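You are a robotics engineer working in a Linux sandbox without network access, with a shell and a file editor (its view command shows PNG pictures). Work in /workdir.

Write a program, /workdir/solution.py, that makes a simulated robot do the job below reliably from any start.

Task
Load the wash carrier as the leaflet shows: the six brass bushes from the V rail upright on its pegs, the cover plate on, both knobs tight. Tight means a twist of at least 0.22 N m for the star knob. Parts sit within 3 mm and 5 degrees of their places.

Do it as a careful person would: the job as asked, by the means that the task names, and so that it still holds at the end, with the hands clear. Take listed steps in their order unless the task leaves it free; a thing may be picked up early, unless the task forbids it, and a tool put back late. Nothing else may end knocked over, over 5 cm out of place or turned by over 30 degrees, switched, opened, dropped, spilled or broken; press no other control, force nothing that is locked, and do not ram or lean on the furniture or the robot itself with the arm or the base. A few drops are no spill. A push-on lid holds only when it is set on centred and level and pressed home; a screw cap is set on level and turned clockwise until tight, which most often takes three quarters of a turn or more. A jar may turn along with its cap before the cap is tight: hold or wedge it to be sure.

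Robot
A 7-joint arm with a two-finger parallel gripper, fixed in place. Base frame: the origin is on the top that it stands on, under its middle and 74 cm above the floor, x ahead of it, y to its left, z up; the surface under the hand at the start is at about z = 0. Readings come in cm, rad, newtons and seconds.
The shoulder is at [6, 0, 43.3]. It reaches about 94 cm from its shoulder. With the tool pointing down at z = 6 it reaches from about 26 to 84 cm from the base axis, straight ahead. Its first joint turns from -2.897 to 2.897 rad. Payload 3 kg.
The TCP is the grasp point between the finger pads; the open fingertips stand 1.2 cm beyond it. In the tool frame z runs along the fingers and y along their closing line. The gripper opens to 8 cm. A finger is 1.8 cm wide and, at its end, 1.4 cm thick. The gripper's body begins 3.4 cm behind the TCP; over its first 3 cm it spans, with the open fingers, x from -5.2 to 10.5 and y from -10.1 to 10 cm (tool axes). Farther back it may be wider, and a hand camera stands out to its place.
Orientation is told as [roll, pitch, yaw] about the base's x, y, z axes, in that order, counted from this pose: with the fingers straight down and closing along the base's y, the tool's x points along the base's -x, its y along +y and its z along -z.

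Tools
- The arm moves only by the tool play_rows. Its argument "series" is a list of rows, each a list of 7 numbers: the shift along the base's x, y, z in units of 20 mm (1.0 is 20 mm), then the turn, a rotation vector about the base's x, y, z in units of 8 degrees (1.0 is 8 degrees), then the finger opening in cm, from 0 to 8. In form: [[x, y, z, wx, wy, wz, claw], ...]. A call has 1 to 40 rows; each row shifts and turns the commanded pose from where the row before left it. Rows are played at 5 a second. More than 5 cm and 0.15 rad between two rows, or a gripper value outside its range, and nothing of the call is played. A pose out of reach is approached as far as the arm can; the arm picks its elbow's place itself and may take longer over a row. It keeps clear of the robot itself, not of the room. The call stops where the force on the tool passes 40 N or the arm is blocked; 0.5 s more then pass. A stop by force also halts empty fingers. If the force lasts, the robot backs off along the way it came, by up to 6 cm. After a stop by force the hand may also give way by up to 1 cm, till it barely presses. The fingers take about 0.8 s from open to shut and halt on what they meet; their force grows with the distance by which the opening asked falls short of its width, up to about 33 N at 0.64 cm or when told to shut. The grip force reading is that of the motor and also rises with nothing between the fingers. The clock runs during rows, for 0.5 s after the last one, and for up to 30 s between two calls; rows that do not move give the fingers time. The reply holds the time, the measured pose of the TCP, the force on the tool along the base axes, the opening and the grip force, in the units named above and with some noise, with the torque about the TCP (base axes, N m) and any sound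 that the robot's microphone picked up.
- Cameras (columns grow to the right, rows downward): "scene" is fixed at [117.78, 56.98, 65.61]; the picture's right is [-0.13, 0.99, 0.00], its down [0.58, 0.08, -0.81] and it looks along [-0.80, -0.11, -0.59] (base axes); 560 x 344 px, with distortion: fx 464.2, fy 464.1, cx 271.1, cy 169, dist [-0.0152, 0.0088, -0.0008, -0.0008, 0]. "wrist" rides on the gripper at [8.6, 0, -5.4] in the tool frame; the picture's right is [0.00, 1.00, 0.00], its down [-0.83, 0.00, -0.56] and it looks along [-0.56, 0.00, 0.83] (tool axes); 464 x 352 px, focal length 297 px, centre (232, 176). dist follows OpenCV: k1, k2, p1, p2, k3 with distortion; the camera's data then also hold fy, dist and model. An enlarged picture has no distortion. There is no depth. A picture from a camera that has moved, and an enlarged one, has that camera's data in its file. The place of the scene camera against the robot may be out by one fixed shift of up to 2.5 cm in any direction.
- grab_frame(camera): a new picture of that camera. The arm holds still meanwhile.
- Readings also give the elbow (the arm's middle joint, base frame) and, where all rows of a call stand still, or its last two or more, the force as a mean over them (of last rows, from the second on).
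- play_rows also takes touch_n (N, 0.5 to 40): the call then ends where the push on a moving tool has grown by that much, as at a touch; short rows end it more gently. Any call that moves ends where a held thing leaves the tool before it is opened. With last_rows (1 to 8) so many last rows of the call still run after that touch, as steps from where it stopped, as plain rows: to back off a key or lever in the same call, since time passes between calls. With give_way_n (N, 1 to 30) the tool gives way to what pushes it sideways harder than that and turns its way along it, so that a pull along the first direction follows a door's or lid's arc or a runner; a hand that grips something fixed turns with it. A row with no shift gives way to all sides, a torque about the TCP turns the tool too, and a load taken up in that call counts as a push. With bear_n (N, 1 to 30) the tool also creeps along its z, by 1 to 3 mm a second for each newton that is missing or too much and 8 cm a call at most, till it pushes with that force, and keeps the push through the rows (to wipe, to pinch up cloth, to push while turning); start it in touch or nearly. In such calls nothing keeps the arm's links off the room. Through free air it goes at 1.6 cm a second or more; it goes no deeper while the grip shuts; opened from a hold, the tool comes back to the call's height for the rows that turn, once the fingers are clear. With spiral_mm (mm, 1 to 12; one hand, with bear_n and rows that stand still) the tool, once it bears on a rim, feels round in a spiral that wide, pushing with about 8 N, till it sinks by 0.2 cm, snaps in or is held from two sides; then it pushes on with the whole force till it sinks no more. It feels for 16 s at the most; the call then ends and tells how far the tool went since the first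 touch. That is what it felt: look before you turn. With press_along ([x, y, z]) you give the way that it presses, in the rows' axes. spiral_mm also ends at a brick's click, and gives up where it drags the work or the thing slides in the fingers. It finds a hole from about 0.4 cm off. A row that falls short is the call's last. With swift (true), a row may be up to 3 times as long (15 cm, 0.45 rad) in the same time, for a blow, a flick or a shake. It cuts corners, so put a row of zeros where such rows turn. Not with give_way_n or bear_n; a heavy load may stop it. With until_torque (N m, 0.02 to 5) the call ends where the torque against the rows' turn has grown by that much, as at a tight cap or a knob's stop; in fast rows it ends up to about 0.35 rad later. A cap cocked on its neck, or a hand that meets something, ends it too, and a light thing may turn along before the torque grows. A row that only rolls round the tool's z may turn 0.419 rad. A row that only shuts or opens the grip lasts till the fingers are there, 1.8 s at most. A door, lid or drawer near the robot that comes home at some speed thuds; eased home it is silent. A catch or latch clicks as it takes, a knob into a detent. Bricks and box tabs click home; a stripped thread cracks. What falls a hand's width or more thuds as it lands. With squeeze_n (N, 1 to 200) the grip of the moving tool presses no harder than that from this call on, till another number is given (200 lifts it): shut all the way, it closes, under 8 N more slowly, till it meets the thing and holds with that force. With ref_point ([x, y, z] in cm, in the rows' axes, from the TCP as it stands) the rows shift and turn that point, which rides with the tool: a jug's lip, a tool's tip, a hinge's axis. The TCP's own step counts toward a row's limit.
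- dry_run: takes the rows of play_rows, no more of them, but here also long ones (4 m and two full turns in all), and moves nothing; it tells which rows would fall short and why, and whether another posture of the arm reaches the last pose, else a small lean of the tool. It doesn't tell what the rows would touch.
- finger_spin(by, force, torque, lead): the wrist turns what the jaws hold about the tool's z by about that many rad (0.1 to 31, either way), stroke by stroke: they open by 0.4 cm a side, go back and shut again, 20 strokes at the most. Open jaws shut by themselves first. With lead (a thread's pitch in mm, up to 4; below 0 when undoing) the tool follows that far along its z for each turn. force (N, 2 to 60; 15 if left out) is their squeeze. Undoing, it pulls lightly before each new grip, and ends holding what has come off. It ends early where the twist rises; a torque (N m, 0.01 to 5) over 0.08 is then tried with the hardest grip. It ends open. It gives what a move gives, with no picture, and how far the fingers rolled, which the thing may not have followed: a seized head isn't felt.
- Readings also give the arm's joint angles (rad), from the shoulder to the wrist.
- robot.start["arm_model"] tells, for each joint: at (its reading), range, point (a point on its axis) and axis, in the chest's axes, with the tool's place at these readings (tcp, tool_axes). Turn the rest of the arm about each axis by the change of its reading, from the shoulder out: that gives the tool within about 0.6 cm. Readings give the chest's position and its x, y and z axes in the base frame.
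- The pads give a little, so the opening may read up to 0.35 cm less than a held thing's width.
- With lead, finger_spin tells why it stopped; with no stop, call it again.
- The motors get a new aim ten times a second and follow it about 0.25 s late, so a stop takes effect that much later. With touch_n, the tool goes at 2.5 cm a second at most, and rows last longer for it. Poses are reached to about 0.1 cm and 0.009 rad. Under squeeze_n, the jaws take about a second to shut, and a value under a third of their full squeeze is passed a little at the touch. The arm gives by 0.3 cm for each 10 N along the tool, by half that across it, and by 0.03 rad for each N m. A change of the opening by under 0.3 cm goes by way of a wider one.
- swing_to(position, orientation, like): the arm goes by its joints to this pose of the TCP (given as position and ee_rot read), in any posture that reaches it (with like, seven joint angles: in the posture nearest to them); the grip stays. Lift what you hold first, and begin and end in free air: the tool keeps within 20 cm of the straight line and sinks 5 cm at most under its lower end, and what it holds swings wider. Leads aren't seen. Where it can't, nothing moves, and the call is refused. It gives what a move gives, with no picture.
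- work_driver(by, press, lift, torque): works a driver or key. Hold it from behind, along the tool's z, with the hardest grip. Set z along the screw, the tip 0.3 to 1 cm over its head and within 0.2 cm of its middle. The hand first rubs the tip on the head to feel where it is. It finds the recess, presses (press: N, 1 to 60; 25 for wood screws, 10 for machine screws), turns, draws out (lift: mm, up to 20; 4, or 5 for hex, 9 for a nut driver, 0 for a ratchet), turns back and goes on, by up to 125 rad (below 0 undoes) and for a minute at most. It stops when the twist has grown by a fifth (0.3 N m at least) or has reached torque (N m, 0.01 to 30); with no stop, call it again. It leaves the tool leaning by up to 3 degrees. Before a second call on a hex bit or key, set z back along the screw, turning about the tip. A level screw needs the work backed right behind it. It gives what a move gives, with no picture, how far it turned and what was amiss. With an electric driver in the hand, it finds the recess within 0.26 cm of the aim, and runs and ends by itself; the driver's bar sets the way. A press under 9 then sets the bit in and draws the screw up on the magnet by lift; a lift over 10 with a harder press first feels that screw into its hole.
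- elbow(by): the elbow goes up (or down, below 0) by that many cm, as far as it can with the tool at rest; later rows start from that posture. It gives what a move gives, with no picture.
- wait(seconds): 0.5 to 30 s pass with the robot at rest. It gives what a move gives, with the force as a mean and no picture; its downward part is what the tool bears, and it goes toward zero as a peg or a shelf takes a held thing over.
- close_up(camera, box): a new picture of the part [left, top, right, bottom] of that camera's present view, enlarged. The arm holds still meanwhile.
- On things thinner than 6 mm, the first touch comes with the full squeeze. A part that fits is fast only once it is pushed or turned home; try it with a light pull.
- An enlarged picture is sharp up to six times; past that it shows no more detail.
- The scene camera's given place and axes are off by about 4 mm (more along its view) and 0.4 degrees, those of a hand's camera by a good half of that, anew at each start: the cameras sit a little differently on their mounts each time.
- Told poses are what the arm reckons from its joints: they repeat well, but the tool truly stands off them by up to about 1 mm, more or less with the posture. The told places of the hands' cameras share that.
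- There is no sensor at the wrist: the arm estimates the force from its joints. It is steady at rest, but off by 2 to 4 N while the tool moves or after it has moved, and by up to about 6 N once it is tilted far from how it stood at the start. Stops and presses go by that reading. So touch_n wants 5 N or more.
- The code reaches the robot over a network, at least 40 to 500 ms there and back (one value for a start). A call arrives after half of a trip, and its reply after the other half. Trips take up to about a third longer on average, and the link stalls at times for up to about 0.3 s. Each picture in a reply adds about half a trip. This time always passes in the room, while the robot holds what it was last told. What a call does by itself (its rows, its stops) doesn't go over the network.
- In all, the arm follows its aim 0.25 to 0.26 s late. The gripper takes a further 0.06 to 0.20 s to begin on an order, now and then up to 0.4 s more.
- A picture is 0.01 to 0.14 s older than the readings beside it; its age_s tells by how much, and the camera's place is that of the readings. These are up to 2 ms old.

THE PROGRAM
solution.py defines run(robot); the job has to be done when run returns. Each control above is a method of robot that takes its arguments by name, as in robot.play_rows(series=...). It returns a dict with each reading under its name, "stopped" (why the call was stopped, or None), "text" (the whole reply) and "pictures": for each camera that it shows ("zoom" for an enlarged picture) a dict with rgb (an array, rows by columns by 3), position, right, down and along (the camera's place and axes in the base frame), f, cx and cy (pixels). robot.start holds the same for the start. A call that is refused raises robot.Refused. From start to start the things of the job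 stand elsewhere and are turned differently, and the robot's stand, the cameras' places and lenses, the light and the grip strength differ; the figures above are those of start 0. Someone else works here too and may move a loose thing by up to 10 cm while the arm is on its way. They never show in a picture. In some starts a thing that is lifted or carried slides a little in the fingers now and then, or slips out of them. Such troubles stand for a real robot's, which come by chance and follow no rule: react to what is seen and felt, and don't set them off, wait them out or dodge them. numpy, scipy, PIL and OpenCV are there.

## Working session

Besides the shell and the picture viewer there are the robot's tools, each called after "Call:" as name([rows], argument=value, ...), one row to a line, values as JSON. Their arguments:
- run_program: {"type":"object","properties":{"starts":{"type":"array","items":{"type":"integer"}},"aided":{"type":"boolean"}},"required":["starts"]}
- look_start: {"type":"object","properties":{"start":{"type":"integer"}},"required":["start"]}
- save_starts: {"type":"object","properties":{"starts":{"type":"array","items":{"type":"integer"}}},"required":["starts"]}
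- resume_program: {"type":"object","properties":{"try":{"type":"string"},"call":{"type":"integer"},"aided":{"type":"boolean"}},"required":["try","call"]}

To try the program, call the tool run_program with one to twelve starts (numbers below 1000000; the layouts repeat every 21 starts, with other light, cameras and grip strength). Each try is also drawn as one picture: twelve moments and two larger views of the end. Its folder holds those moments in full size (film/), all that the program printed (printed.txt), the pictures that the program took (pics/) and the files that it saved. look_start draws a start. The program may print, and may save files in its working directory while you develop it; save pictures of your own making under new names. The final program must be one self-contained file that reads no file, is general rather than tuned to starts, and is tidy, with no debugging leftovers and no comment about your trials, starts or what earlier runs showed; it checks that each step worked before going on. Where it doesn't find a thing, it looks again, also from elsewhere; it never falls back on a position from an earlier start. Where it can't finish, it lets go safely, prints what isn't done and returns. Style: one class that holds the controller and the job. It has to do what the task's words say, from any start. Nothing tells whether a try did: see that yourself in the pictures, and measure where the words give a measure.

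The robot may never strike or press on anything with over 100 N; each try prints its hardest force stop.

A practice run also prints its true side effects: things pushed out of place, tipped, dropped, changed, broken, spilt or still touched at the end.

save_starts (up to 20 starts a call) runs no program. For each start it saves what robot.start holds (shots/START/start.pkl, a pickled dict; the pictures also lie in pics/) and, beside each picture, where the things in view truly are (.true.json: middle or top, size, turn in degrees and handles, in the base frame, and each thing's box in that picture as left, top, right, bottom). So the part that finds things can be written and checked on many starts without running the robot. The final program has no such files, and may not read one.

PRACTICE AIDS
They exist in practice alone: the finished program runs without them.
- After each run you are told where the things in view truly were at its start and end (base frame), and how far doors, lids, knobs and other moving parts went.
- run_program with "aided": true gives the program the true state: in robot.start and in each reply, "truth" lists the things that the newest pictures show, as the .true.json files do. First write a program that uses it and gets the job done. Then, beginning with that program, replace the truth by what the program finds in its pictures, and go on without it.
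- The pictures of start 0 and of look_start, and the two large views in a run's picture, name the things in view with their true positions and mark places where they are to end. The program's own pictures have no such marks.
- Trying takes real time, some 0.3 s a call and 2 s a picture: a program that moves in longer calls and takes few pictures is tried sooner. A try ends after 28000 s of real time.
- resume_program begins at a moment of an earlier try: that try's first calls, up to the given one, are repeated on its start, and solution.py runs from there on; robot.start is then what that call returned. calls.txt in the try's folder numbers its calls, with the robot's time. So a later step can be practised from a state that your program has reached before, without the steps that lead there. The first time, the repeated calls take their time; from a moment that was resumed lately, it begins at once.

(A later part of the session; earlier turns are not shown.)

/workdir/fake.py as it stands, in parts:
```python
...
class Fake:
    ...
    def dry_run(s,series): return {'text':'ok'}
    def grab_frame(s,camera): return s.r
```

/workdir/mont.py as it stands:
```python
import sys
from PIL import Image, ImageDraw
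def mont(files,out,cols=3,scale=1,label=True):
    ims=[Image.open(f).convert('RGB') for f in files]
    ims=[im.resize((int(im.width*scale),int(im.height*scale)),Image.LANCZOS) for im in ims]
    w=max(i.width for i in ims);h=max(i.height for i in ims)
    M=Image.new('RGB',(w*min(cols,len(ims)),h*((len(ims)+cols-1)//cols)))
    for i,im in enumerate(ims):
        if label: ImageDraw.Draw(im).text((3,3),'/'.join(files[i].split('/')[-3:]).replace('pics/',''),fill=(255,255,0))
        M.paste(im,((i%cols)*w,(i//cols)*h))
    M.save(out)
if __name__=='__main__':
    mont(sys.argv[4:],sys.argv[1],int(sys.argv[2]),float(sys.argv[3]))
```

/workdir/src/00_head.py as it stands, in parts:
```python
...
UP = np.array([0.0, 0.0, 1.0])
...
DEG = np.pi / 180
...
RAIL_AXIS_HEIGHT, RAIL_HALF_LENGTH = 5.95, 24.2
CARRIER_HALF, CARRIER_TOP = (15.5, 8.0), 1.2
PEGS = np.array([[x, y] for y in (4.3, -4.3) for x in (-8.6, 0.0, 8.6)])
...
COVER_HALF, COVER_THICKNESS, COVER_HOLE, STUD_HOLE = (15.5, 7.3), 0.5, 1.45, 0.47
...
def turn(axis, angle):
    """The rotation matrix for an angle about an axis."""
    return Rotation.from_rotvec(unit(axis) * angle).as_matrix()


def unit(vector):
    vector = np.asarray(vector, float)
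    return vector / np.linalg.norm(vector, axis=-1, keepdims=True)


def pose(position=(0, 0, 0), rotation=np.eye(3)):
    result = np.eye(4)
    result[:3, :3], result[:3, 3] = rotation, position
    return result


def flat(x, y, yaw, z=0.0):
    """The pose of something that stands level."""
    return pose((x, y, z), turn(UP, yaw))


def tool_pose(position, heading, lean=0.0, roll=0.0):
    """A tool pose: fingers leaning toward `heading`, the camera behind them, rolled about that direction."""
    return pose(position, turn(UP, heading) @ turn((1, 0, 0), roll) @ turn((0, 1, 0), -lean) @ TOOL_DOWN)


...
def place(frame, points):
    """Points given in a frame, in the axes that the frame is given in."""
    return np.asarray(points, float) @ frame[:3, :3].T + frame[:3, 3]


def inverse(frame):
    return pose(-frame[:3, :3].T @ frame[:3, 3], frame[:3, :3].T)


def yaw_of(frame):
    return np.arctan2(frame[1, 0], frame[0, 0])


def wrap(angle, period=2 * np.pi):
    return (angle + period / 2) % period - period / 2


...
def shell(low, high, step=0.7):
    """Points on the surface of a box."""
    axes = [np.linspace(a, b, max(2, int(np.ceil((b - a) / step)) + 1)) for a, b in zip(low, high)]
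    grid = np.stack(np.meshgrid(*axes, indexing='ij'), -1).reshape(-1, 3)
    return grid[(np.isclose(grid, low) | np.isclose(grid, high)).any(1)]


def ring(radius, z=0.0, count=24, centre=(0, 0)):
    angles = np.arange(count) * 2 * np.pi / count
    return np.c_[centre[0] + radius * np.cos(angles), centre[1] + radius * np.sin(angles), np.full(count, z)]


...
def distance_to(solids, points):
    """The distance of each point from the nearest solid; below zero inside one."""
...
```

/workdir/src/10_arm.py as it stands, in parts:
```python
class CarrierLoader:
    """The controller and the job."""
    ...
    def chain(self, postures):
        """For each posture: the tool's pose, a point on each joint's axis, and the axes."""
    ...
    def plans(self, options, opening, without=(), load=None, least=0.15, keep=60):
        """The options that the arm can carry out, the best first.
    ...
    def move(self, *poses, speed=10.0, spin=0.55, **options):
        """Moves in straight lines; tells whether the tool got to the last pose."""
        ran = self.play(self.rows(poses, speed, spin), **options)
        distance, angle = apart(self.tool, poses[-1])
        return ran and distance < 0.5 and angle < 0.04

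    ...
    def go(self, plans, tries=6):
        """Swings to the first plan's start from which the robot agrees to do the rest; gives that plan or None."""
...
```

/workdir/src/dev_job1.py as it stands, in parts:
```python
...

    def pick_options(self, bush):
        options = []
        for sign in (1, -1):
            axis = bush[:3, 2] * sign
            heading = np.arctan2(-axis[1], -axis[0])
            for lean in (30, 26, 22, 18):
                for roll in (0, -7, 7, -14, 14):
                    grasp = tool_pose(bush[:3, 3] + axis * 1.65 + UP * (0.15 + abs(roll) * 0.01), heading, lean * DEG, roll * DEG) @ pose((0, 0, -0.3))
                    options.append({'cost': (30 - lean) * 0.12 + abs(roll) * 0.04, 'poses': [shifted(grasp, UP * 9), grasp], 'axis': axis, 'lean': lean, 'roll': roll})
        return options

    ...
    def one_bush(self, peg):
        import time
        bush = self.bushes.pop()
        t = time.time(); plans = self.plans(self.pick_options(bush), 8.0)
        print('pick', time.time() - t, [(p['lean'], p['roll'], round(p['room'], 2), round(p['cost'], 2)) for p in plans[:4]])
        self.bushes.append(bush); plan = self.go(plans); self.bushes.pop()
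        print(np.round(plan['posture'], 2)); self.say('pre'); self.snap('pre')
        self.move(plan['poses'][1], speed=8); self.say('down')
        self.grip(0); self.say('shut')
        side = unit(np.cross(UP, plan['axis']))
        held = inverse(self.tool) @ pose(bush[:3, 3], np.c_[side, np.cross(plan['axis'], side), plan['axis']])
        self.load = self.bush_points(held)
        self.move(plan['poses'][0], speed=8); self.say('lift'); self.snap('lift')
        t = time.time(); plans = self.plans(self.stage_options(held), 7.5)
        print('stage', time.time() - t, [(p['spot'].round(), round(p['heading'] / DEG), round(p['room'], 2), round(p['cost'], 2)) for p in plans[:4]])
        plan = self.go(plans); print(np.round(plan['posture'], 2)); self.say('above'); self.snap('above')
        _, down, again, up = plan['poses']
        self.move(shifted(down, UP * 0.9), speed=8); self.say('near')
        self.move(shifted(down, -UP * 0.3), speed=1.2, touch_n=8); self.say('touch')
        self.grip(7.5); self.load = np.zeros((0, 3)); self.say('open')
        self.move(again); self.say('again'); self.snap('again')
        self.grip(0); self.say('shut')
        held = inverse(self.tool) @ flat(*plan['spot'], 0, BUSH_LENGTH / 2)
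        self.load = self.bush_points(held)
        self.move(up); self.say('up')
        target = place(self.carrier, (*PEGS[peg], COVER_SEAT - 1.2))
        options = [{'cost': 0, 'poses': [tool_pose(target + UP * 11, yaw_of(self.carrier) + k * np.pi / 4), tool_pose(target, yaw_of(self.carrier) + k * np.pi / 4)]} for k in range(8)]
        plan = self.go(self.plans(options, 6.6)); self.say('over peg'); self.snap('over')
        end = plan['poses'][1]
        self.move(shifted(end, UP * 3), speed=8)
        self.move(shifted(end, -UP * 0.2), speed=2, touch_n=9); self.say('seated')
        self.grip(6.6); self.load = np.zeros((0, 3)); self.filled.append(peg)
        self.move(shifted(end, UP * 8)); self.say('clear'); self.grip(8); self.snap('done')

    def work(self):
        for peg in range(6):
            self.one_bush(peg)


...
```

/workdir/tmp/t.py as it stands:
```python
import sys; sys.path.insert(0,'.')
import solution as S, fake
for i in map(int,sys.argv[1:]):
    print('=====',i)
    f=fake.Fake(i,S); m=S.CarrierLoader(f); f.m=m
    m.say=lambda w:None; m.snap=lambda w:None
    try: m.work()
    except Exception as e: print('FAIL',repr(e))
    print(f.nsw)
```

```bash
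cd /workdir; d=$(ls -d runs/*start12 | tail -1); sed 's/np.float[0-9]*//g;s/array//g' $d/printed.txt | cut -c1-260 | head -48
```

```text
pick 0.2540242671966553 [(30, 0, (1.77), (0.91)), (30, 7, (1.43), (1.17)), (30, -7, (1.49), (1.21)), (26, 0, (1.78), (1.37))]
[ 0.07  0.95  0.    1.29  0.03  1.42 -3.09]
   5.0 pre: p=[68.78, 4.94, 15.36] rot=[-0.002, -0.522, -3.138] f=[-0.3, -1.7, 1.8] gap=7.99 grip=0.1 q=[0.06, 0.95, 0.01, 1.3, 0.02, 1.42, -3.09] 
   truth pre []
   7.1 down: p=[68.84, 5.04, 6.36] rot=[0.0, -0.523, -3.14] f=[-0.3, -0.7, 1.3] gap=7.99 grip=0.0 q=[0.05, 1.14, 0.03, 1.19, 0.01, 1.34, -3.08] 
   8.7 shut: p=[68.8, 5.02, 6.35] rot=[0.0, -0.523, 3.14] f=[1.0, -2.7, 0.2] gap=5.28 grip=29.0 q=[0.05, 1.14, 0.03, 1.19, 0.01, 1.33, -3.08]  mean force
  10.7 lift: p=[68.81, 5.09, 15.36] rot=[0.005, -0.523, 3.136] f=[0.3, -1.4, -6.3] gap=5.28 grip=28.8 q=[0.06, 0.95, 0.01, 1.29, 0.02, 1.42, -3.08] 
   truth lift [('brass b', [67.0, 5.1, 15.0], -93.0, 90)]
stage 5.379364728927612 [(([ 72., -15.]), 68, (1.41), (1.28)), (([ 72., -12.]), 68, (2.52), (1.29)), (([ 72., -12.]), 90, (1.83), (1.63)), (([ 75., -12.]), 90, (1.7), (1.81))]
[ 0.28  1.14 -0.4   1.22 -0.58  1.36 -0.88]
  20.9 above: p=[72.19, -14.61, 15.11] rot=[0.005, 1.052, 1.183] f=[-2.4, -2.2, -4.4] gap=5.28 grip=28.7 q=[0.29, 1.15, -0.41, 1.21, -0.57, 1.36, -0.89] 
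   truth above [('brass b', [72.0, -15.0, 13.3], -113.0, 1)]
  23.0 near: p=[72.17, -14.66, 6.04] rot=[-0.003, 1.044, 1.173] f=[-1.2, -2.6, -5.1] gap=5.28 grip=28.9 q=[0.23, 1.38, -0.38, 1.01, -0.54, 1.35, -0.84] 
  24.4 touch: p=[72.19, -14.62, 5.77] rot=[-0.007, 1.049, 1.171] f=[-0.9, -1.4, -2.4] gap=5.28 grip=28.7 q=[0.23, 1.39, -0.39, 0.99, -0.54, 1.36, -0.84] stopped in row 4: the force on the tool changed by as much as was asked; the commanded pose now lies on the
  25.4 open: p=[72.2, -14.62, 5.78] rot=[-0.007, 1.049, 1.171] f=[-1.0, -2.1, 1.6] gap=7.49 grip=0.0 q=[0.23, 1.39, -0.39, 0.99, -0.54, 1.36, -0.84]  mean force
  28.1 again: p=[72.02, -15.01, 5.54] rot=[-0.004, -0.002, 1.18] f=[0.2, -0.5, 0.4] gap=7.49 grip=0.0 q=[-0.33, 0.99, 0.11, 1.57, -0.17, 0.58, -1.3] 
   truth again [('brass b', [72.1, -14.8, 3.4], -112.0, 0)]
  29.9 shut: p=[72.02, -15.04, 5.52] rot=[-0.004, -0.002, 1.178] f=[1.1, -1.5, -0.2] gap=5.28 grip=28.6 q=[-0.33, 0.99, 0.11, 1.57, -0.17, 0.58, -1.3]  mean force
  31.6 up: p=[71.91, -15.02, 15.45] rot=[-0.002, -0.002, 1.178] f=[0.7, -0.2, -6.4] gap=5.28 grip=28.9 q=[-0.35, 0.77, 0.14, 1.68, -0.15, 0.7, -1.31] 
  35.3 over peg: p=[42.88, -10.07, 17.73] rot=[0.0, 0.0, 0.696] f=[-0.1, -1.5, -6.0] gap=5.28 grip=28.8 q=[-0.29, 0.12, 0.02, 2.77, -0.01, 0.25, -0.96] 
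   truth over [('brass b', [43.1, -9.8, 15.6], -140.0, 0)]
  39.8 seated: p=[42.85, -10.14, 6.96] rot=[0.0, -0.002, 0.705] f=[-0.2, -1.2, -6.1] gap=5.28 grip=28.8 q=[-0.28, 0.53, 0.0, 2.66, -0.04, -0.05, -0.94] stopped in row 9: the force on the tool changed by as much as was asked; the commanded pose now lies on the 
  42.3 clear: p=[42.84, -9.98, 14.69] rot=[-0.002, 0.005, 0.695] f=[0.8, -0.2, -0.2] gap=6.6 grip=0.1 q=[-0.28, 0.24, 0.01, 2.75, -0.04, 0.15, -0.93] 
   truth done [('brass b', [42.9, -10.0, 4.8], -140.0, 0)]
pick 0.23901939392089844 [(30, 0, (1.26), (0.67)), (30, 7, (1.17), (1.01)), (30, -7, (1.17), (1.05)), (26, 0, (1.78), (1.13))]
[-0.04  0.72  0.13  1.72 -0.05  1.22 -3.03]
  47.2 pre: p=[61.13, 5.01, 15.28] rot=[-0.001, -0.529, -3.138] f=[0.1, -2.0, 0.0] gap=7.99 grip=0.0 q=[-0.04, 0.73, 0.14, 1.72, -0.05, 1.23, -3.03] 
   truth pre [('brass b', [42.9, -10.0, 4.8], -140.0, 0)]
  49.2 down: p=[61.22, 4.99, 6.46] rot=[0.002, -0.52, 3.142] f=[-0.6, -1.1, 0.3] gap=7.99 grip=0.0 q=[-0.04, 0.91, 0.13, 1.65, -0.08, 1.1, -3.02] 
  50.9 shut: p=[61.21, 5.01, 6.45] rot=[0.002, -0.52, 3.14] f=[0.1, -0.8, 0.2] gap=5.28 grip=29.1 q=[-0.04, 0.92, 0.13, 1.65, -0.08, 1.1, -3.02]  mean force
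  52.8 lift: p=[61.2, 4.97, 15.32] rot=[0.002, -0.517, 3.14] f=[0.0, -1.8, -6.5] gap=5.28 grip=28.8 q=[-0.04, 0.72, 0.14, 1.73, -0.06, 1.22, -3.02] 
   truth lift [('brass b', [59.4, 5.0, 14.8], 1.0, 90), ('brass b', [42.9, -10.0, 4.8], -140.0, 0)]
stage 5.413500785827637 [(([ 72., -15.]), 68, (1.41), (1.3)), (([ 72., -12.]), 68, (2.54), (1.31)), (([ 75., -12.]), 90, (1.68), (1.45)), (([ 72., -12.]), 90, (1.83), (1.65))]
[ 0.28  1.15 -0.4   1.21 -0.58  1.37 -0.88]
  63.4 above: p=[72.19, -14.53, 15.15] rot=[0.01, 1.046, 1.185] f=[-2.6, -2.3, -4.1] gap=5.28 grip=29.0 q=[0.28, 1.15, -0.4, 1.21, -0.57, 1.37, -0.89] 
   truth above [('brass b', [72.0, -15.0, 13.3], -113.0, 0), ('brass b', [42.9, -10.0, 4.8], -140.0, 0)]
  65.5 near: p=[72.21, -14.52, 6.04] rot=[-0.019, 1.054, 1.166] f=[-1.5, -2.2, -3.9] gap=5.28 grip=28.9 q=[0.24, 1.38, -0.38, 1.01, -0.56, 1.35, -0.83] 
  67.4 touch: p=[72.26, -14.57, 5.19] rot=[-0.002, 1.053, 1.174] f=[-1.7, -1.6, -1.3] gap=5.28 grip=29.1 q=[0.22, 1.42, -0.37, 0.96, -0.55, 1.38, -0.84] stopped in row 6: the force on the tool changed by as much as was asked; the commanded pose now lies on the
  68.6 open: p=[72.22, -14.51, 5.18] rot=[-0.002, 1.053, 1.174] f=[-1.9, -1.9, 1.3] gap=7.49 grip=0.1 q=[0.22, 1.42, -0.37, 0.96, -0.55, 1.38, -0.84]  mean force
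  71.3 again: p=[72.05, -15.01, 5.56] rot=[-0.005, 0.002, 1.18] f=[-0.9, 0.1, -0.2] gap=7.49 grip=0.1 q=[-0.33, 0.99, 0.12, 1.57, -0.18, 0.58, -1.29] 
   truth again [('brass b', [72.0, -15.0, 3.4], -113.0, 0), ('brass b', [42.9, -10.0, 4.8], -140.0, 0)]
  73.1 shut: p=[72.05, -15.05, 5.51] rot=[-0.005, 0.0, 1.178] f=[0.2, -0.3, 0.2] gap=5.28 grip=29.2 q=[-0.33, 1.0, 0.12, 1.57, -0.18, 0.58, -1.29]  mean force
  74.8 up: p=[71.94, -14.96, 15.48] rot=[0.005, -0.002, 1.18] f=[0.8, -0.1, -7.5] gap=5.28 grip=28.9 q=[-0.36, 0.78, 0.15, 1.67, -0.16, 0.71, -1.31] 
  78.0 over peg: p=[51.44, -10.84, 17.7] rot=[-0.002, 0.002, 0.702] f=[0.7, -1.2, -6.0] gap=5.28 grip=29.0 q=[-0.24, 0.28, 0.0, 2.5, -0.01, 0.36, -0.93] 
   truth over [('brass b', [51.4, -10.8, 15.6], -140.0, 0), ('brass b', [42.9, -10.0, 4.8], -140.0, 0)]
  82.7 seated: p=[51.47, -10.82, 6.91] rot=[0.002, -0.004, 0.695] f=[0.5, -1.3, -5.1] gap=5.28 grip=29.3 q=[-0.24, 0.61, 0.01, 2.41, -0.01, 0.13, -0.92] stopped in row 10: the force on the tool changed by as much as was asked; the commanded pose now lies on th
  85.2 clear: p=[51.4, -10.81, 14.7] rot=[0.0, 0.003, 0.703] f=[0.0, -0.4, -1.8] gap=6.6 grip=0.0 q=[-0.24, 0.37, 0.01, 2.48, -0.02, 0.29, -0.92] 
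   truth done [('brass b', [51.5, -10.8, 4.8], -140.0, 0), ('brass b', [42.9, -10.0, 4.8], -140.0, 0)]
```

```bash
cd /workdir
python3 mont.py tmp/m.png 4 0.85 $(ls runs/006_start12/pics/*wrist.png | sed -n '2,7p;26,31p')
```

```text
(no output)
```

View /workdir/tmp/m.png

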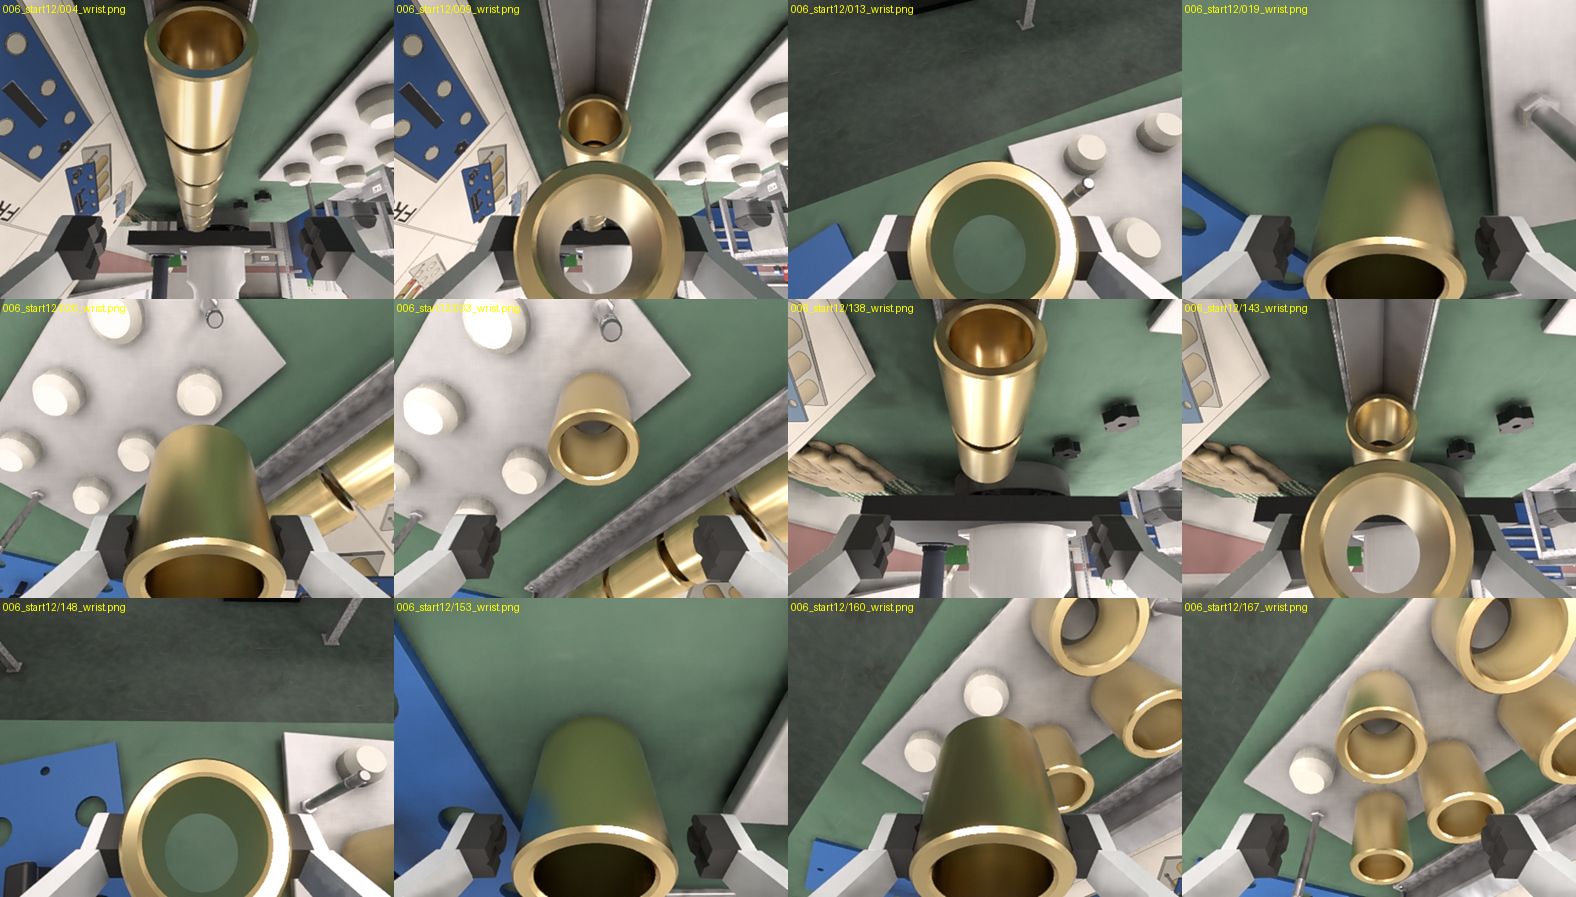

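```bash
cd /workdir; sed -i 's/CARRIER_HALF, CARRIER_TOP = (15.5, 8.0), 1.2/CARRIER_HALF, CARRIER_TOP = (15.5, 8.0), 1.4/' src/00_head.py
cat >> src/00_head.py <<'E'
def circle_edge(radius, z, centre=(0, 0), count=32, hole=False):
    """Edge points round a circle; each row holds a point, the edge's direction and the way out of the material."""
    outward = ring(1.0, 0.0, count)
    return np.c_[ring(radius, z, count, centre), np.cross(UP, outward), -outward if hole else outward]


def polygon_edge(corners, z, step, trim):
    """Edge points along a polygon whose corners run anticlockwise."""
    corners = np.c_[corners, np.full(len(corners), z)]
    rows = []
    for a, b in zip(corners, np.roll(corners, -1, 0)):
        along = unit(b - a)
        points = np.linspace(a + trim * along, b - trim * along, max(2, int(np.linalg.norm(b - a) / step)))
        rows.append(np.c_[points, np.tile(np.r_[along, np.cross(along, UP)], (len(points), 1))])
    return np.vstack(rows)


def rectangle(half):
    return np.array([[-1, -1], [1, -1], [1, 1], [-1, 1]]) * half


def nudge(values):
    """The small motion for a shift and a rotation vector."""
    return pose(values[:3], Rotation.from_rotvec(values[3:6]).as_matrix())


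E
cat > src/20_vision.py <<'E'
    # ------------------------------------------------------------------ pictures

    def setup_vision(self, start):
        self.mount = {'scene': np.eye(4), 'wrist': np.eye(4)}
        self.latest = {camera: self.as_view(start['pictures'][camera], camera) for camera in self.mount}
        self.camera_on_tool = inverse(self.tool) @ self.latest['wrist']['told']

    def as_view(self, picture, camera):
        axes = Rotation.from_matrix(np.c_[picture['right'], picture['down'], picture['along']]).as_matrix()
        view = {'camera': camera, 'rgb': picture['rgb'].astype(np.float32), 'told': pose(picture['position'], axes),
                'focal': np.array([picture['f'], picture.get('fy', picture['f'])]),
                'centre': np.array([picture['cx'], picture['cy']]) - 0.5, 'dist': picture.get('dist'),
                'tool': self.tool}
        view['open'] = self.unhidden(view)
        return view

    def unhidden(self, view):
        """The mask of the pixels that the robot itself and what it holds don't hide."""
        mask = np.ones(view['rgb'].shape[:2], np.uint8)
        if view['camera'] == 'wrist':
            half = self.gap / 2
            parts = [shell((-1.3, half - 0.35, -0.9), (1.3, half + 1.8, 1.5), 9),
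                     shell((-1.4, half + 0.5, -1.6), (1.4, half + 2.3, -0.4), 9),
                     shell((-1.4, half + 0.7, -3.6), (1.4, half + 3.0, -1.6), 9)]
            parts = [place(self.tool, part * (1, side, 1)) for part in parts for side in (1, -1)]
        else:
            points = self.chain(self.joints[None])[1][0]
            links = [self.shoulder * (1, 1, 0.2), self.shoulder, points[3], points[4],
                     place(self.tool, (0, 0, -23)), place(self.tool, (0, 0, -12))]
            ball = shell((-1, -1, -1), (1, 1, 1), 1)
            parts = [np.vstack([a + 10 * unit(ball), b + 10 * unit(ball)]) for a, b in zip(links, links[1:])]
            parts.append(place(self.tool, shell((-7, -12, -16), (12, 12, 2), 30)))
        for part in parts:
            if place(inverse(self.eye(view)), part)[:, 2].min() > 0.5:
                cv2.fillConvexPoly(mask, cv2.convexHull(self.project(view, part).round().astype(np.int32)), 0)
        return mask

    def picture(self, camera='wrist'):
        self.latest[camera] = self.as_view(self.robot.grab_frame(camera=camera)['pictures'][camera], camera)
        return self.latest[camera]

    def close_up(self, target, radius, camera='wrist'):
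        """An enlarged picture of what lies within a radius of a point."""
        plain = dict(self.latest[camera])
        if camera == 'wrist':
            plain['told'] = self.tool @ self.camera_on_tool
        size = np.array(plain['rgb'].shape[1::-1])
        depth = place(inverse(self.eye(plain)), target)[2]
        half = np.clip(plain['focal'][0] * radius / depth * size / size[1], size / 12, size / 2)
        middle = np.clip(self.project(plain, target), half, size - half)
        box = np.r_[middle - half, middle + half].round().astype(int).tolist()
        return self.as_view(self.robot.close_up(camera=camera, box=box)['pictures']['zoom'], camera)

    def eye(self, view):
        """Where the camera truly was, as far as its mount has been calibrated."""
        return view['told'] @ self.mount[view['camera']]

    def project(self, view, points, eye=None):
        local = place(inverse(self.eye(view) if eye is None else eye), points)
        x, y = np.moveaxis(local[..., :2] / np.maximum(local[..., 2:], 0.05), -1, 0)
        if view['dist'] is not None:
            k1, k2, p1, p2, k3 = view['dist']
            square = np.minimum(x * x + y * y, 2.0)
            scale = 1 + square * (k1 + square * (k2 + square * k3))
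            x, y = (x * scale + 2 * p1 * x * y + p2 * (square + 2 * x * x),
                    y * scale + 2 * p2 * x * y + p1 * (square + 2 * y * y))
        return np.stack([x, y], -1) * view['focal'] + view['centre']

    @staticmethod
    def sample(image, pixels):
        """An image's values at pixel positions; zero outside it."""
        maps = np.clip(pixels, -9, 9999).reshape(-1, 2).astype(np.float32)
        count = len(maps)
        maps = np.pad(maps, ((0, -count % 512 if count else 512), (0, 0))).reshape(-1, 512, 2)
        values = cv2.remap(image, maps, None, cv2.INTER_LINEAR)
        return values.reshape(-1, *image.shape[2:])[:count].reshape(*pixels.shape[:-1], *image.shape[2:])

    def in_sight(self, view, points, solids=()):
        """Which points the picture shows, with neither the robot nor one of the solids in front of them."""
        seen = self.sample(view['open'].astype(np.float32), self.project(view, points)) > 0.99
        if len(solids) and seen.any():
            way = unit(self.eye(view)[:3, 3] - points[seen])
            steps = np.r_[np.arange(0.7, 12, 0.7), np.arange(12, 40, 2.0)]
            steps = np.minimum(steps, np.linalg.norm(self.eye(view)[:3, 3] - points[seen], axis=1)[:, None])
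            seen[seen] = distance_to(solids, points[seen][:, None] + steps[..., None] * way[:, None]).min(1) > 0.25
        return seen

    # ------------------------------------------------------------------ fitting outlines

    def find_edges(self, view, edge, shade, reach):
        """Looks across an edge, given in the base frame, for where the shade falls most steeply.

        With no shade, any step in colour counts. Gives the pixels, the directions across, and the steps' heights.
        """
        pixels = self.project(view, edge[:, :3])
        along = unit(self.project(view, edge[:, :3] + 0.01 * edge[:, 3:6]) - pixels + 1e-12)
        across = along[:, ::-1] * (1, -1)
        across *= np.where((across * (self.project(view, edge[:, :3] + 0.01 * edge[:, 6:]) - pixels)).sum(1) < 0,
                           -1, 1)[:, None]
        offsets = np.arange(-reach - 2, reach + 2.1, 0.5)
        spots = (pixels[:, None, None] + offsets[None, :, None, None] * across[:, None, None]
                 + np.array([-1.0, 0, 1])[None, None, :, None] * along[:, None, None])
        colours = self.sample(view['rgb'], spots).mean(2)
        if shade is None:
            fall = np.linalg.norm(ndimage.gaussian_filter1d(colours, 1.5, 1, 1), axis=2)
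        else:
            fall = -ndimage.gaussian_filter1d(shade(colours), 1.5, 1, 1)
        rows = np.arange(len(fall))
        peak = (fall * np.exp(-0.35 * (offsets / reach) ** 2))[:, 3:-3].argmax(1) + 3
        for _ in range(2):
            peak = np.clip(peak + np.sign(fall[rows, peak + 1] - fall[rows, peak - 1]).astype(int)
                           * (np.maximum(fall[rows, peak + 1], fall[rows, peak - 1]) > fall[rows, peak]),
                           2, len(offsets) - 3)
        before, top, after = (fall[rows, peak + step] for step in (-1, 0, 1))
        fine = np.clip((after - before) / np.maximum(4 * top - 2 * before - 2 * after, 1e-6), -0.5, 0.5)
        usable = (self.sample(view['open'].astype(np.float32), spots[:, [0, -1], 1]).min(1) > 0.99)
        return (pixels + (offsets[peak] + 0.5 * fine)[:, None] * across, across,
                np.where(usable & (top >= np.maximum(before, after)), 6 * top, 0.0))

    def fit(self, views, outline, frame, doubt, shade, reaches, solids=(), calibrate=None):
        """Moves a thing's outline onto the edges in the pictures.

        `outline(eye)` gives the edge points, in the thing's axes, that a camera at that point sees; `doubt` tells by
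        how much the thing may be off along and about its axes; `reaches` are the search widths in cm, round by
        round. With `calibrate`, the doubt about the cameras' mount, that is fitted too. Gives the pose and the share
        of the outline that lies on edges.
        """
        doubt = np.r_[doubt, np.zeros(6) if calibrate is None else calibrate].astype(float)
        free, values = doubt > 0, np.zeros(12)
        share = 0.0
        for reach in reaches:
            found, sought = [], 0
            for view in views:
                now, eye = frame @ nudge(values), view['told'] @ nudge(values[6:]) @ self.mount[view['camera']]
                seen = {**view, 'told': view['told'] @ nudge(values[6:])}
                local = outline(place(inverse(now), eye[:3, 3]))
                local = local[self.in_sight(seen, place(now, local[:, :3]), solids)]
                if len(local) < 3:
                    continue
                edge = np.c_[place(now, local[:, :3]), local[:, 3:6] @ now[:3, :3].T, local[:, 6:] @ now[:3, :3].T]
                scale = view['focal'][0] / np.median(place(inverse(eye), edge[:, :3])[:, 2])
                pixels, across, height = self.find_edges(seen, edge, shade, max(2.0, round(reach * scale)))
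                good = height > 10
                sought += len(local)
                found.append((view, local[good, :3], pixels[good], across[good], max(0.5, 0.025 * scale)))
            if sum(len(item[1]) for item in found) < 10:
                return frame, 0.0

            def misses(guess):
                values[free] = guess * doubt[free]
                now, offset = frame @ nudge(values), nudge(values[6:])
                return np.concatenate([
                    ((self.project(view, place(now, points), view['told'] @ offset @ self.mount[view['camera']])
                      - pixels) * across).sum(1) / slack for view, points, pixels, across, slack in found] + [guess])

            result = least_squares(misses, values[free] / doubt[free], loss='cauchy', f_scale=max(1.0, 4 * reach),
                                   max_nfev=12)
            share = (np.abs(misses(result.x)[:-free.sum()]) < 2).sum() / sought
        if calibrate is not None:
            self.mount[views[0]['camera']] = nudge(values[6:]) @ self.mount[views[0]['camera']]
        return frame @ nudge(values), share

    @staticmethod
    def turned_away(edge, eye):
        """The part of a top edge below which the wall faces away from the camera."""
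        return edge[((eye - edge[:, :3]) * edge[:, 6:]).sum(1) < 0.3]

    def carrier_outline(self, eye):
        return self.turned_away(polygon_edge(rectangle(CARRIER_HALF), CARRIER_TOP, 0.5, 0.6), eye)

    def cover_outline(self, eye):
        edges = [polygon_edge(rectangle(COVER_HALF), COVER_THICKNESS, 0.5, 0.6)]
        edges += [circle_edge(COVER_HOLE, COVER_THICKNESS, peg, 24, hole=True) for peg in PEGS]
        return self.turned_away(np.vstack(edges), eye)

    @staticmethod
    def whiteness(rgb):
        return np.minimum(rgb[..., 0], rgb[..., 2])

    @staticmethod
    def blueness(rgb):
        return rgb[..., 2] - rgb[..., 0]

    def look_options(self, target, distance, headings, slants, cost=0.0):
        """Poses from which the wrist camera sees a point a little above its picture's middle.

        A slant is the angle between the line of sight and the vertical.
        """
        sight = self.camera_on_tool[:3, :3] @ unit((0, -0.12, 1))
        own_slant = np.arctan2(-sight[0], sight[2])
        options = []
        for order, heading in enumerate(headings):
            for rank, slant in enumerate(slants):
                rotation = tool_pose((0, 0, 0), heading, slant - own_slant)[:3, :3]
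                position = target - rotation @ (sight * distance + self.camera_on_tool[:3, 3])
                options.append({'cost': cost * order + 0.7 * rank, 'poses': [pose(position, rotation)]})
        return options

    def look_from(self, target, distance, headings, slants=(0.0, 15 * DEG, 30 * DEG), cost=0.0):
        """Takes the wrist camera to where it sees a point; tells whether that worked."""
        options = self.look_options(np.asarray(target, float), distance, headings, slants, cost)
        return self.go(self.plans(options, self.opening, least=2.0)) is not None

E
cat > src/dev_job2.py <<'E'
    # ------------------------------------------------------------------ dev
    def from_truth(self, T):
        bs = [t for t in T if t['name'] == 'brass bush']
        if self.rail is None and len(bs) == 6:
            c = np.array([b['centre'] for b in bs]); d = c[-1] - c[0]; yaw = np.arctan2(d[1], d[0])
            self.rail = flat(*c.mean(0)[:2], yaw)
            self.bushes = [self.rail @ pose((k * 7.6 - 19, 0, 5.95), turn((0, 1, 0), np.pi / 2)) for k in range(6)]
        for t in T:
            if t['name'] == 'wash carrier':
                y = t['yaw'] * DEG; y = yaw_of(self.rail) + wrap(y - yaw_of(self.rail), np.pi)
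                self.carrier = flat(*t['centre'][:2], y)
            if t['name'] == 'blue cover plate': self.cover = flat(*t['centre'][:2], t['yaw'] * DEG)
            if t['name'] == 'leaflet': self.leaflet = flat(*t['centre'][:2], t['yaw'] * DEG) @ pose((0, -9.65, 0))
        k = [flat(*t['centre'][:2], t['yaw'] * DEG) for t in T if t['name'] == 'star knob']
        if len(k) >= len(self.knobs): self.knobs = k
        if self.leaflet is None: self.leaflet = self.rail @ pose((0, 7, 0))

    def say(self, what):
        r = self.reply
        print(f"{r['time']:6.1f} {what}: p={r['position']} rot={r['ee_rot']} f={r['wrist_force']} m={r['moment']} gap={r['finger_gap']} g={r['grip_force']} {(r['stopped'] or '')[:70]}",
              *[k + ':' + str(r[k])[:200] for k in r if k not in ('stopped','text','time','position','ee_rot','wrist_force','moment','finger_gap','grip_force','joint angles','elbow','chest position','chest axes','truth','pictures') and not k.startswith(('joints allow','stopped in','mean force'))])

    log = []
    def snap(self, name, cam='wrist', zoom=None, show=None):
        import pickle
        if zoom is None:
            r = self.robot.grab_frame(camera=cam); v = self.latest[cam] = self.as_view(r['pictures'][cam], cam)
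        else:
            v = self.close_up(*zoom, camera=cam); r = self.robot.dry_run(series=[[0, 0, 0, 0, 0, 0, 8]])
        self.T = r.get('truth', [])
        if show: print('   truth', name, [(t['centre'], t['yaw'], t['tilt']) for t in self.T if show in t['name']])
        with open('log.pkl', 'ab') as f: pickle.dump((name, {**v, 'rgb': v['rgb'].astype(np.uint8)}, self.T), f)
        return v

    def survey(self):
        self.move(pose(self.tool[:3, 3] * (1, 1, 0) + UP * 42, self.tool[:3, :3]), speed=18)
        y = yaw_of(self.rail)
        for u in (-12, 26):
            ok = self.look_from(place(self.rail, (u, -5, 0)), 60, [y + np.pi / 2, y - np.pi / 2], (0, 10 * DEG), 1.0)
            self.snap('survey'); self.from_truth(self.T); print(ok, np.round(self.joints, 2))
        c = place(self.carrier, (0, 0, CARRIER_TOP)); y = yaw_of(self.carrier); views = []
        for h, d, s in ((90, 29, 0), (0, 33, 25), (-90, 27, 0), (180, 30, 20)):
            ok = self.look_from(c, d, [y + h * DEG], (s * DEG, (s + 10) * DEG))
            views.append(self.snap('carrier')); print(ok, np.round(self.joints, 2))
        self.say('survey')
        print(self.carrier[:3, 3], yaw_of(self.carrier) / DEG)
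        f, share = self.fit(views, self.carrier_outline, self.carrier, (1, 1, 0.05, 0, 0, 0.1), self.whiteness, (0.8, 0.4, 0.2, 0.2), calibrate=(0.2,) * 3 + (0.004,) * 3)
        print(f[:3, 3], yaw_of(f) / DEG, share, self.mount['wrist'][:3, 3], Rotation.from_matrix(self.mount['wrist'][:3, :3]).as_rotvec() / DEG)
        self.carrier = flat(*f[:2, 3], yaw_of(f))

E
python3 - <<'E'
s=open('src/dev_job1.py').read()
s=s[s.index('    def pick_options'):s.index('    def work')]
s=s.replace("self.snap('pre')","self.snap('pre')").replace("self.snap('above')","0").replace("self.snap('again')","0").replace("self.snap('lift')","self.snap('lift', show='bush')").replace("self.snap('done')","self.snap('done', show='bush')")
s=s.replace("speed=1.2, touch_n=8","speed=1.5, touch_n=12").replace("speed=2, touch_n=9","speed=2.5, touch_n=12")
open('src/dev_bush.py','w').write(s)
E
cat > src/dev_run.py <<'E'
    def work(self):
        self.from_truth(self.robot.start['truth'])
        self.survey()
        for peg in range(2):
            self.one_bush(peg)
        self.snap('end', 'scene')


def run(robot):
    CarrierLoader(robot).work()
E
cat src/00_head.py src/10_arm.py src/20_vision.py src/dev_job2.py src/dev_bush.py src/dev_run.py > solution.py
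sed -i 's/    m.say=lambda w:None; m.snap=lambda w:None/    m.say=lambda w:None; m.T=f.start["truth"]; m.snap=lambda *a,**k:m.latest["wrist"]/' tmp/t.py
python3 tmp/t.py 0 8 15 1 | sed 's/np.float[0-9]*//g;s/array//g' | cut -c1-200
```

```text
===== 0
True [ 1.5  -0.4   0.02  2.26 -0.34  1.61 -0.79]
True [ 1.03  0.58 -0.02  1.05 -0.28  1.59 -1.34]
True [ 1.03  0.41 -0.04  2.1  -0.52  0.93 -0.73]
True [ 0.85  0.08 -0.03  2.49  0.02  0.62  0.26]
True [ 0.63  0.33 -0.01  2.32  0.87  0.65  0.9 ]
True [ 0.73  0.28  0.05  2.34 -0.11  0.41 -2.8 ]
[42.3 37.1  0. ] 31.0
[4.22171406e+01 3.72356874e+01 7.57683972e-03] 31.242852909315204 0.9841269841269841 [-0.00528442 -0.07234623  0.18739631] [0.07450287 0.40271672 0.07805725]
pick 0.16615653038024902 [(30, -7, (1.49), (0.93)), (30, 0, (1.77), (0.93)), (26, 0, (1.78), (0.93)), (30, -14, (1.23), (1.05))]
[ 0.98  1.1   0.05  1.01  0.17  1.52 -3.  ]
stage 0.0011088848114013672 []
FAIL TypeError("'NoneType' object is not subscriptable")
7
===== 8
True [-1.24 -0.76  0.17  2.58 -0.18  1.23 -1.84]
True [-0.74  0.48  0.04  1.23 -0.5   1.48 -1.43]
True [-1.07  0.24 -0.04  2.4  -0.92  0.58 -1.  ]
True [-1.28  0.07 -0.03  2.5  -0.03  0.61 -0.42]
True [-1.45  0.47 -0.02  2.05  0.49  0.96  0.63]
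True [-1.87  0.32  0.57  2.35 -0.28  0.42 -3.34]
[ 21.2 -49.1   0. ] -50.00000000000001
[ 2.12128981e+01 -4.91153826e+01  4.17474477e-05] -50.03083083863178 0.8333333333333334 [ 0.00061521 -0.00080204  0.00026313] [0.00046469 0.00054476 0.00057527]
pick 0.14031147956848145 [(30, 0, (1.77), (0.52)), (30, -7, (1.49), (0.8)), (30, 7, (1.49), (0.8)), (26, 0, (1.78), (0.96))]
[-0.9   1.02  0.08  1.16 -0.09  1.49 -3.16]
stage 1.3480653762817383 [(([ -1., -35.]), 270, (1.8), (1.8)), (([ -1., -35.]), 248, (2.76), (1.87)), (([  9., -25.]), 202, (1.2), (1.95)), (([ -1., -35.]), 225, (2.76), (1.97))]
[-1.35  0.67 -0.36  2.05  0.06  1.5  -0.23]
pick 0.16839122772216797 [(30, 0, (1.26), (0.8)), (30, 7, (1.17), (1.13)), (30, -7, (1.17), (1.18)), (26, 0, (1.78), (1.26))]
[-0.94  0.77  0.1   1.64 -0.11  1.27 -3.14]
stage 1.3688817024230957 [(([ -1., -35.]), 270, (1.81), (1.77)), (([ -1., -35.]), 248, (2.77), (1.84)), (([  9., -25.]), 202, (1.2), (1.89)), (([ -1., -35.]), 225, (2.77), (1.94))]
[-1.35  0.67 -0.36  2.05  0.06  1.5  -0.23]
16
===== 15
True [ 0.66 -0.53  0.03  2.38 -0.35  1.61 -0.85]
True [ 0.36  0.6  -0.02  1.02 -0.44  1.68 -1.23]
True [ 0.21  0.31 -0.02  2.26 -0.61  0.84 -0.75]
True [ 0.01  0.   -0.01  2.59  0.01  0.6   0.14]
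True [-0.21  0.3  -0.01  2.36  0.82  0.69  0.81]
True [-0.08  0.21  0.05  2.44 -0.07  0.36 -2.96]
[55.  -1.1  0. ] -9.0
[ 5.51541902e+01 -9.36049632e-01  2.83529088e-06] -9.36451099378234 0.9873417721518988 [-0.00633255 -0.00503899 -0.00335257] [0.06227807 0.51407285 0.0670217 ]
pick 0.17451095581054688 [(30, 0, (1.77), (0.47)), (30, -7, (1.49), (0.74)), (30, 7, (1.49), (0.76)), (26, 0, (1.78), (0.9))]
[ 0.16  1.    0.06  1.2   0.05  1.46 -2.95]
stage 1.4053430557250977 [(([75., -8.]), 270, (2.22), (1.79)), (([ 75., -11.]), 248, (2.24), (1.82)), (([ 78., -11.]), 248, (1.64), (1.88)), (([ 33., -11.]), 225, (1.68), (2.0))]
[-0.61  1.18  0.42  1.16  0.59  1.34  0.92]
pick 0.1753702163696289 [(30, 0, (1.26), (1.22)), (30, 7, (1.17), (1.56)), (30, -7, (1.17), (1.6)), (26, 0, (1.78), (1.69))]
[ 0.16  0.76  0.08  1.65  0.06  1.25 -2.94]
stage 2.0605385303497314 [(([75., -8.]), 270, (2.22), (1.8)), (([ 75., -11.]), 248, (2.24), (1.81)), (([ 78., -11.]), 248, (1.64), (1.88)), (([ 33., -11.]), 225, (1.68), (1.94))]
[-0.61  1.18  0.42  1.16  0.59  1.34  0.92]
15
===== 1
True [-1.09 -0.79  0.17  2.58 -0.18  1.29 -1.71]
True [-0.66  0.51  0.04  1.18 -0.49  1.53 -1.38]
True [-0.97  0.16 -0.04  2.52 -0.94  0.59 -0.91]
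True [-1.23 -0.04 -0.01  2.64 -0.03  0.58 -0.37]
True [-1.39  0.37 -0.01  2.23  0.53  0.89  0.6 ]
True [-1.76  0.2   0.54  2.5  -0.16  0.35 -3.38]
[ 23.4 -43.7   0. ] -48.0
[ 2.32207227e+01 -4.36751291e+01 -6.31801155e-03] -47.71407807123335 0.9722222222222222 [-0.00097191  0.06919358 -0.41424131] [ 0.25280752 -0.04797726 -0.03055318]
pick 0.24370169639587402 [(30, 0, (1.77), (0.55)), (30, -7, (1.49), (0.83)), (30, 7, (1.41), (0.84)), (26, 0, (1.78), (0.99))]
[-0.83  1.01  0.09  1.18 -0.07  1.48 -3.1 ]
stage 1.953136920928955 [(([  6., -28.]), 180, (2.09), (1.95)), (([  2., -28.]), 180, (2.76), (2.06)), (([ -0., -26.]), 180, (1.82), (2.08)), (([ -6., -23.]), 315, (1.43), (2.12))]
[-2.42  0.35  0.35  2.73  0.96  0.99  0.16]
pick 0.2292032241821289 [(30, 0, (1.26), (0.66)), (30, -7, (1.17), (1.04)), (26, 0, (1.61), (1.12)), (26, -7, (1.49), (1.42))]
[-0.87  0.76  0.12  1.64 -0.08  1.26 -3.08]
stage 2.00709867477417 [(([  6., -28.]), 180, (2.09), (1.9)), (([  2., -28.]), 180, (2.76), (2.01)), (([ -0., -26.]), 180, (1.81), (2.03)), (([ -6., -23.]), 315, (1.43), (2.06))]
[-2.42  0.35  0.35  2.73  0.96  0.99  0.16]
14
```

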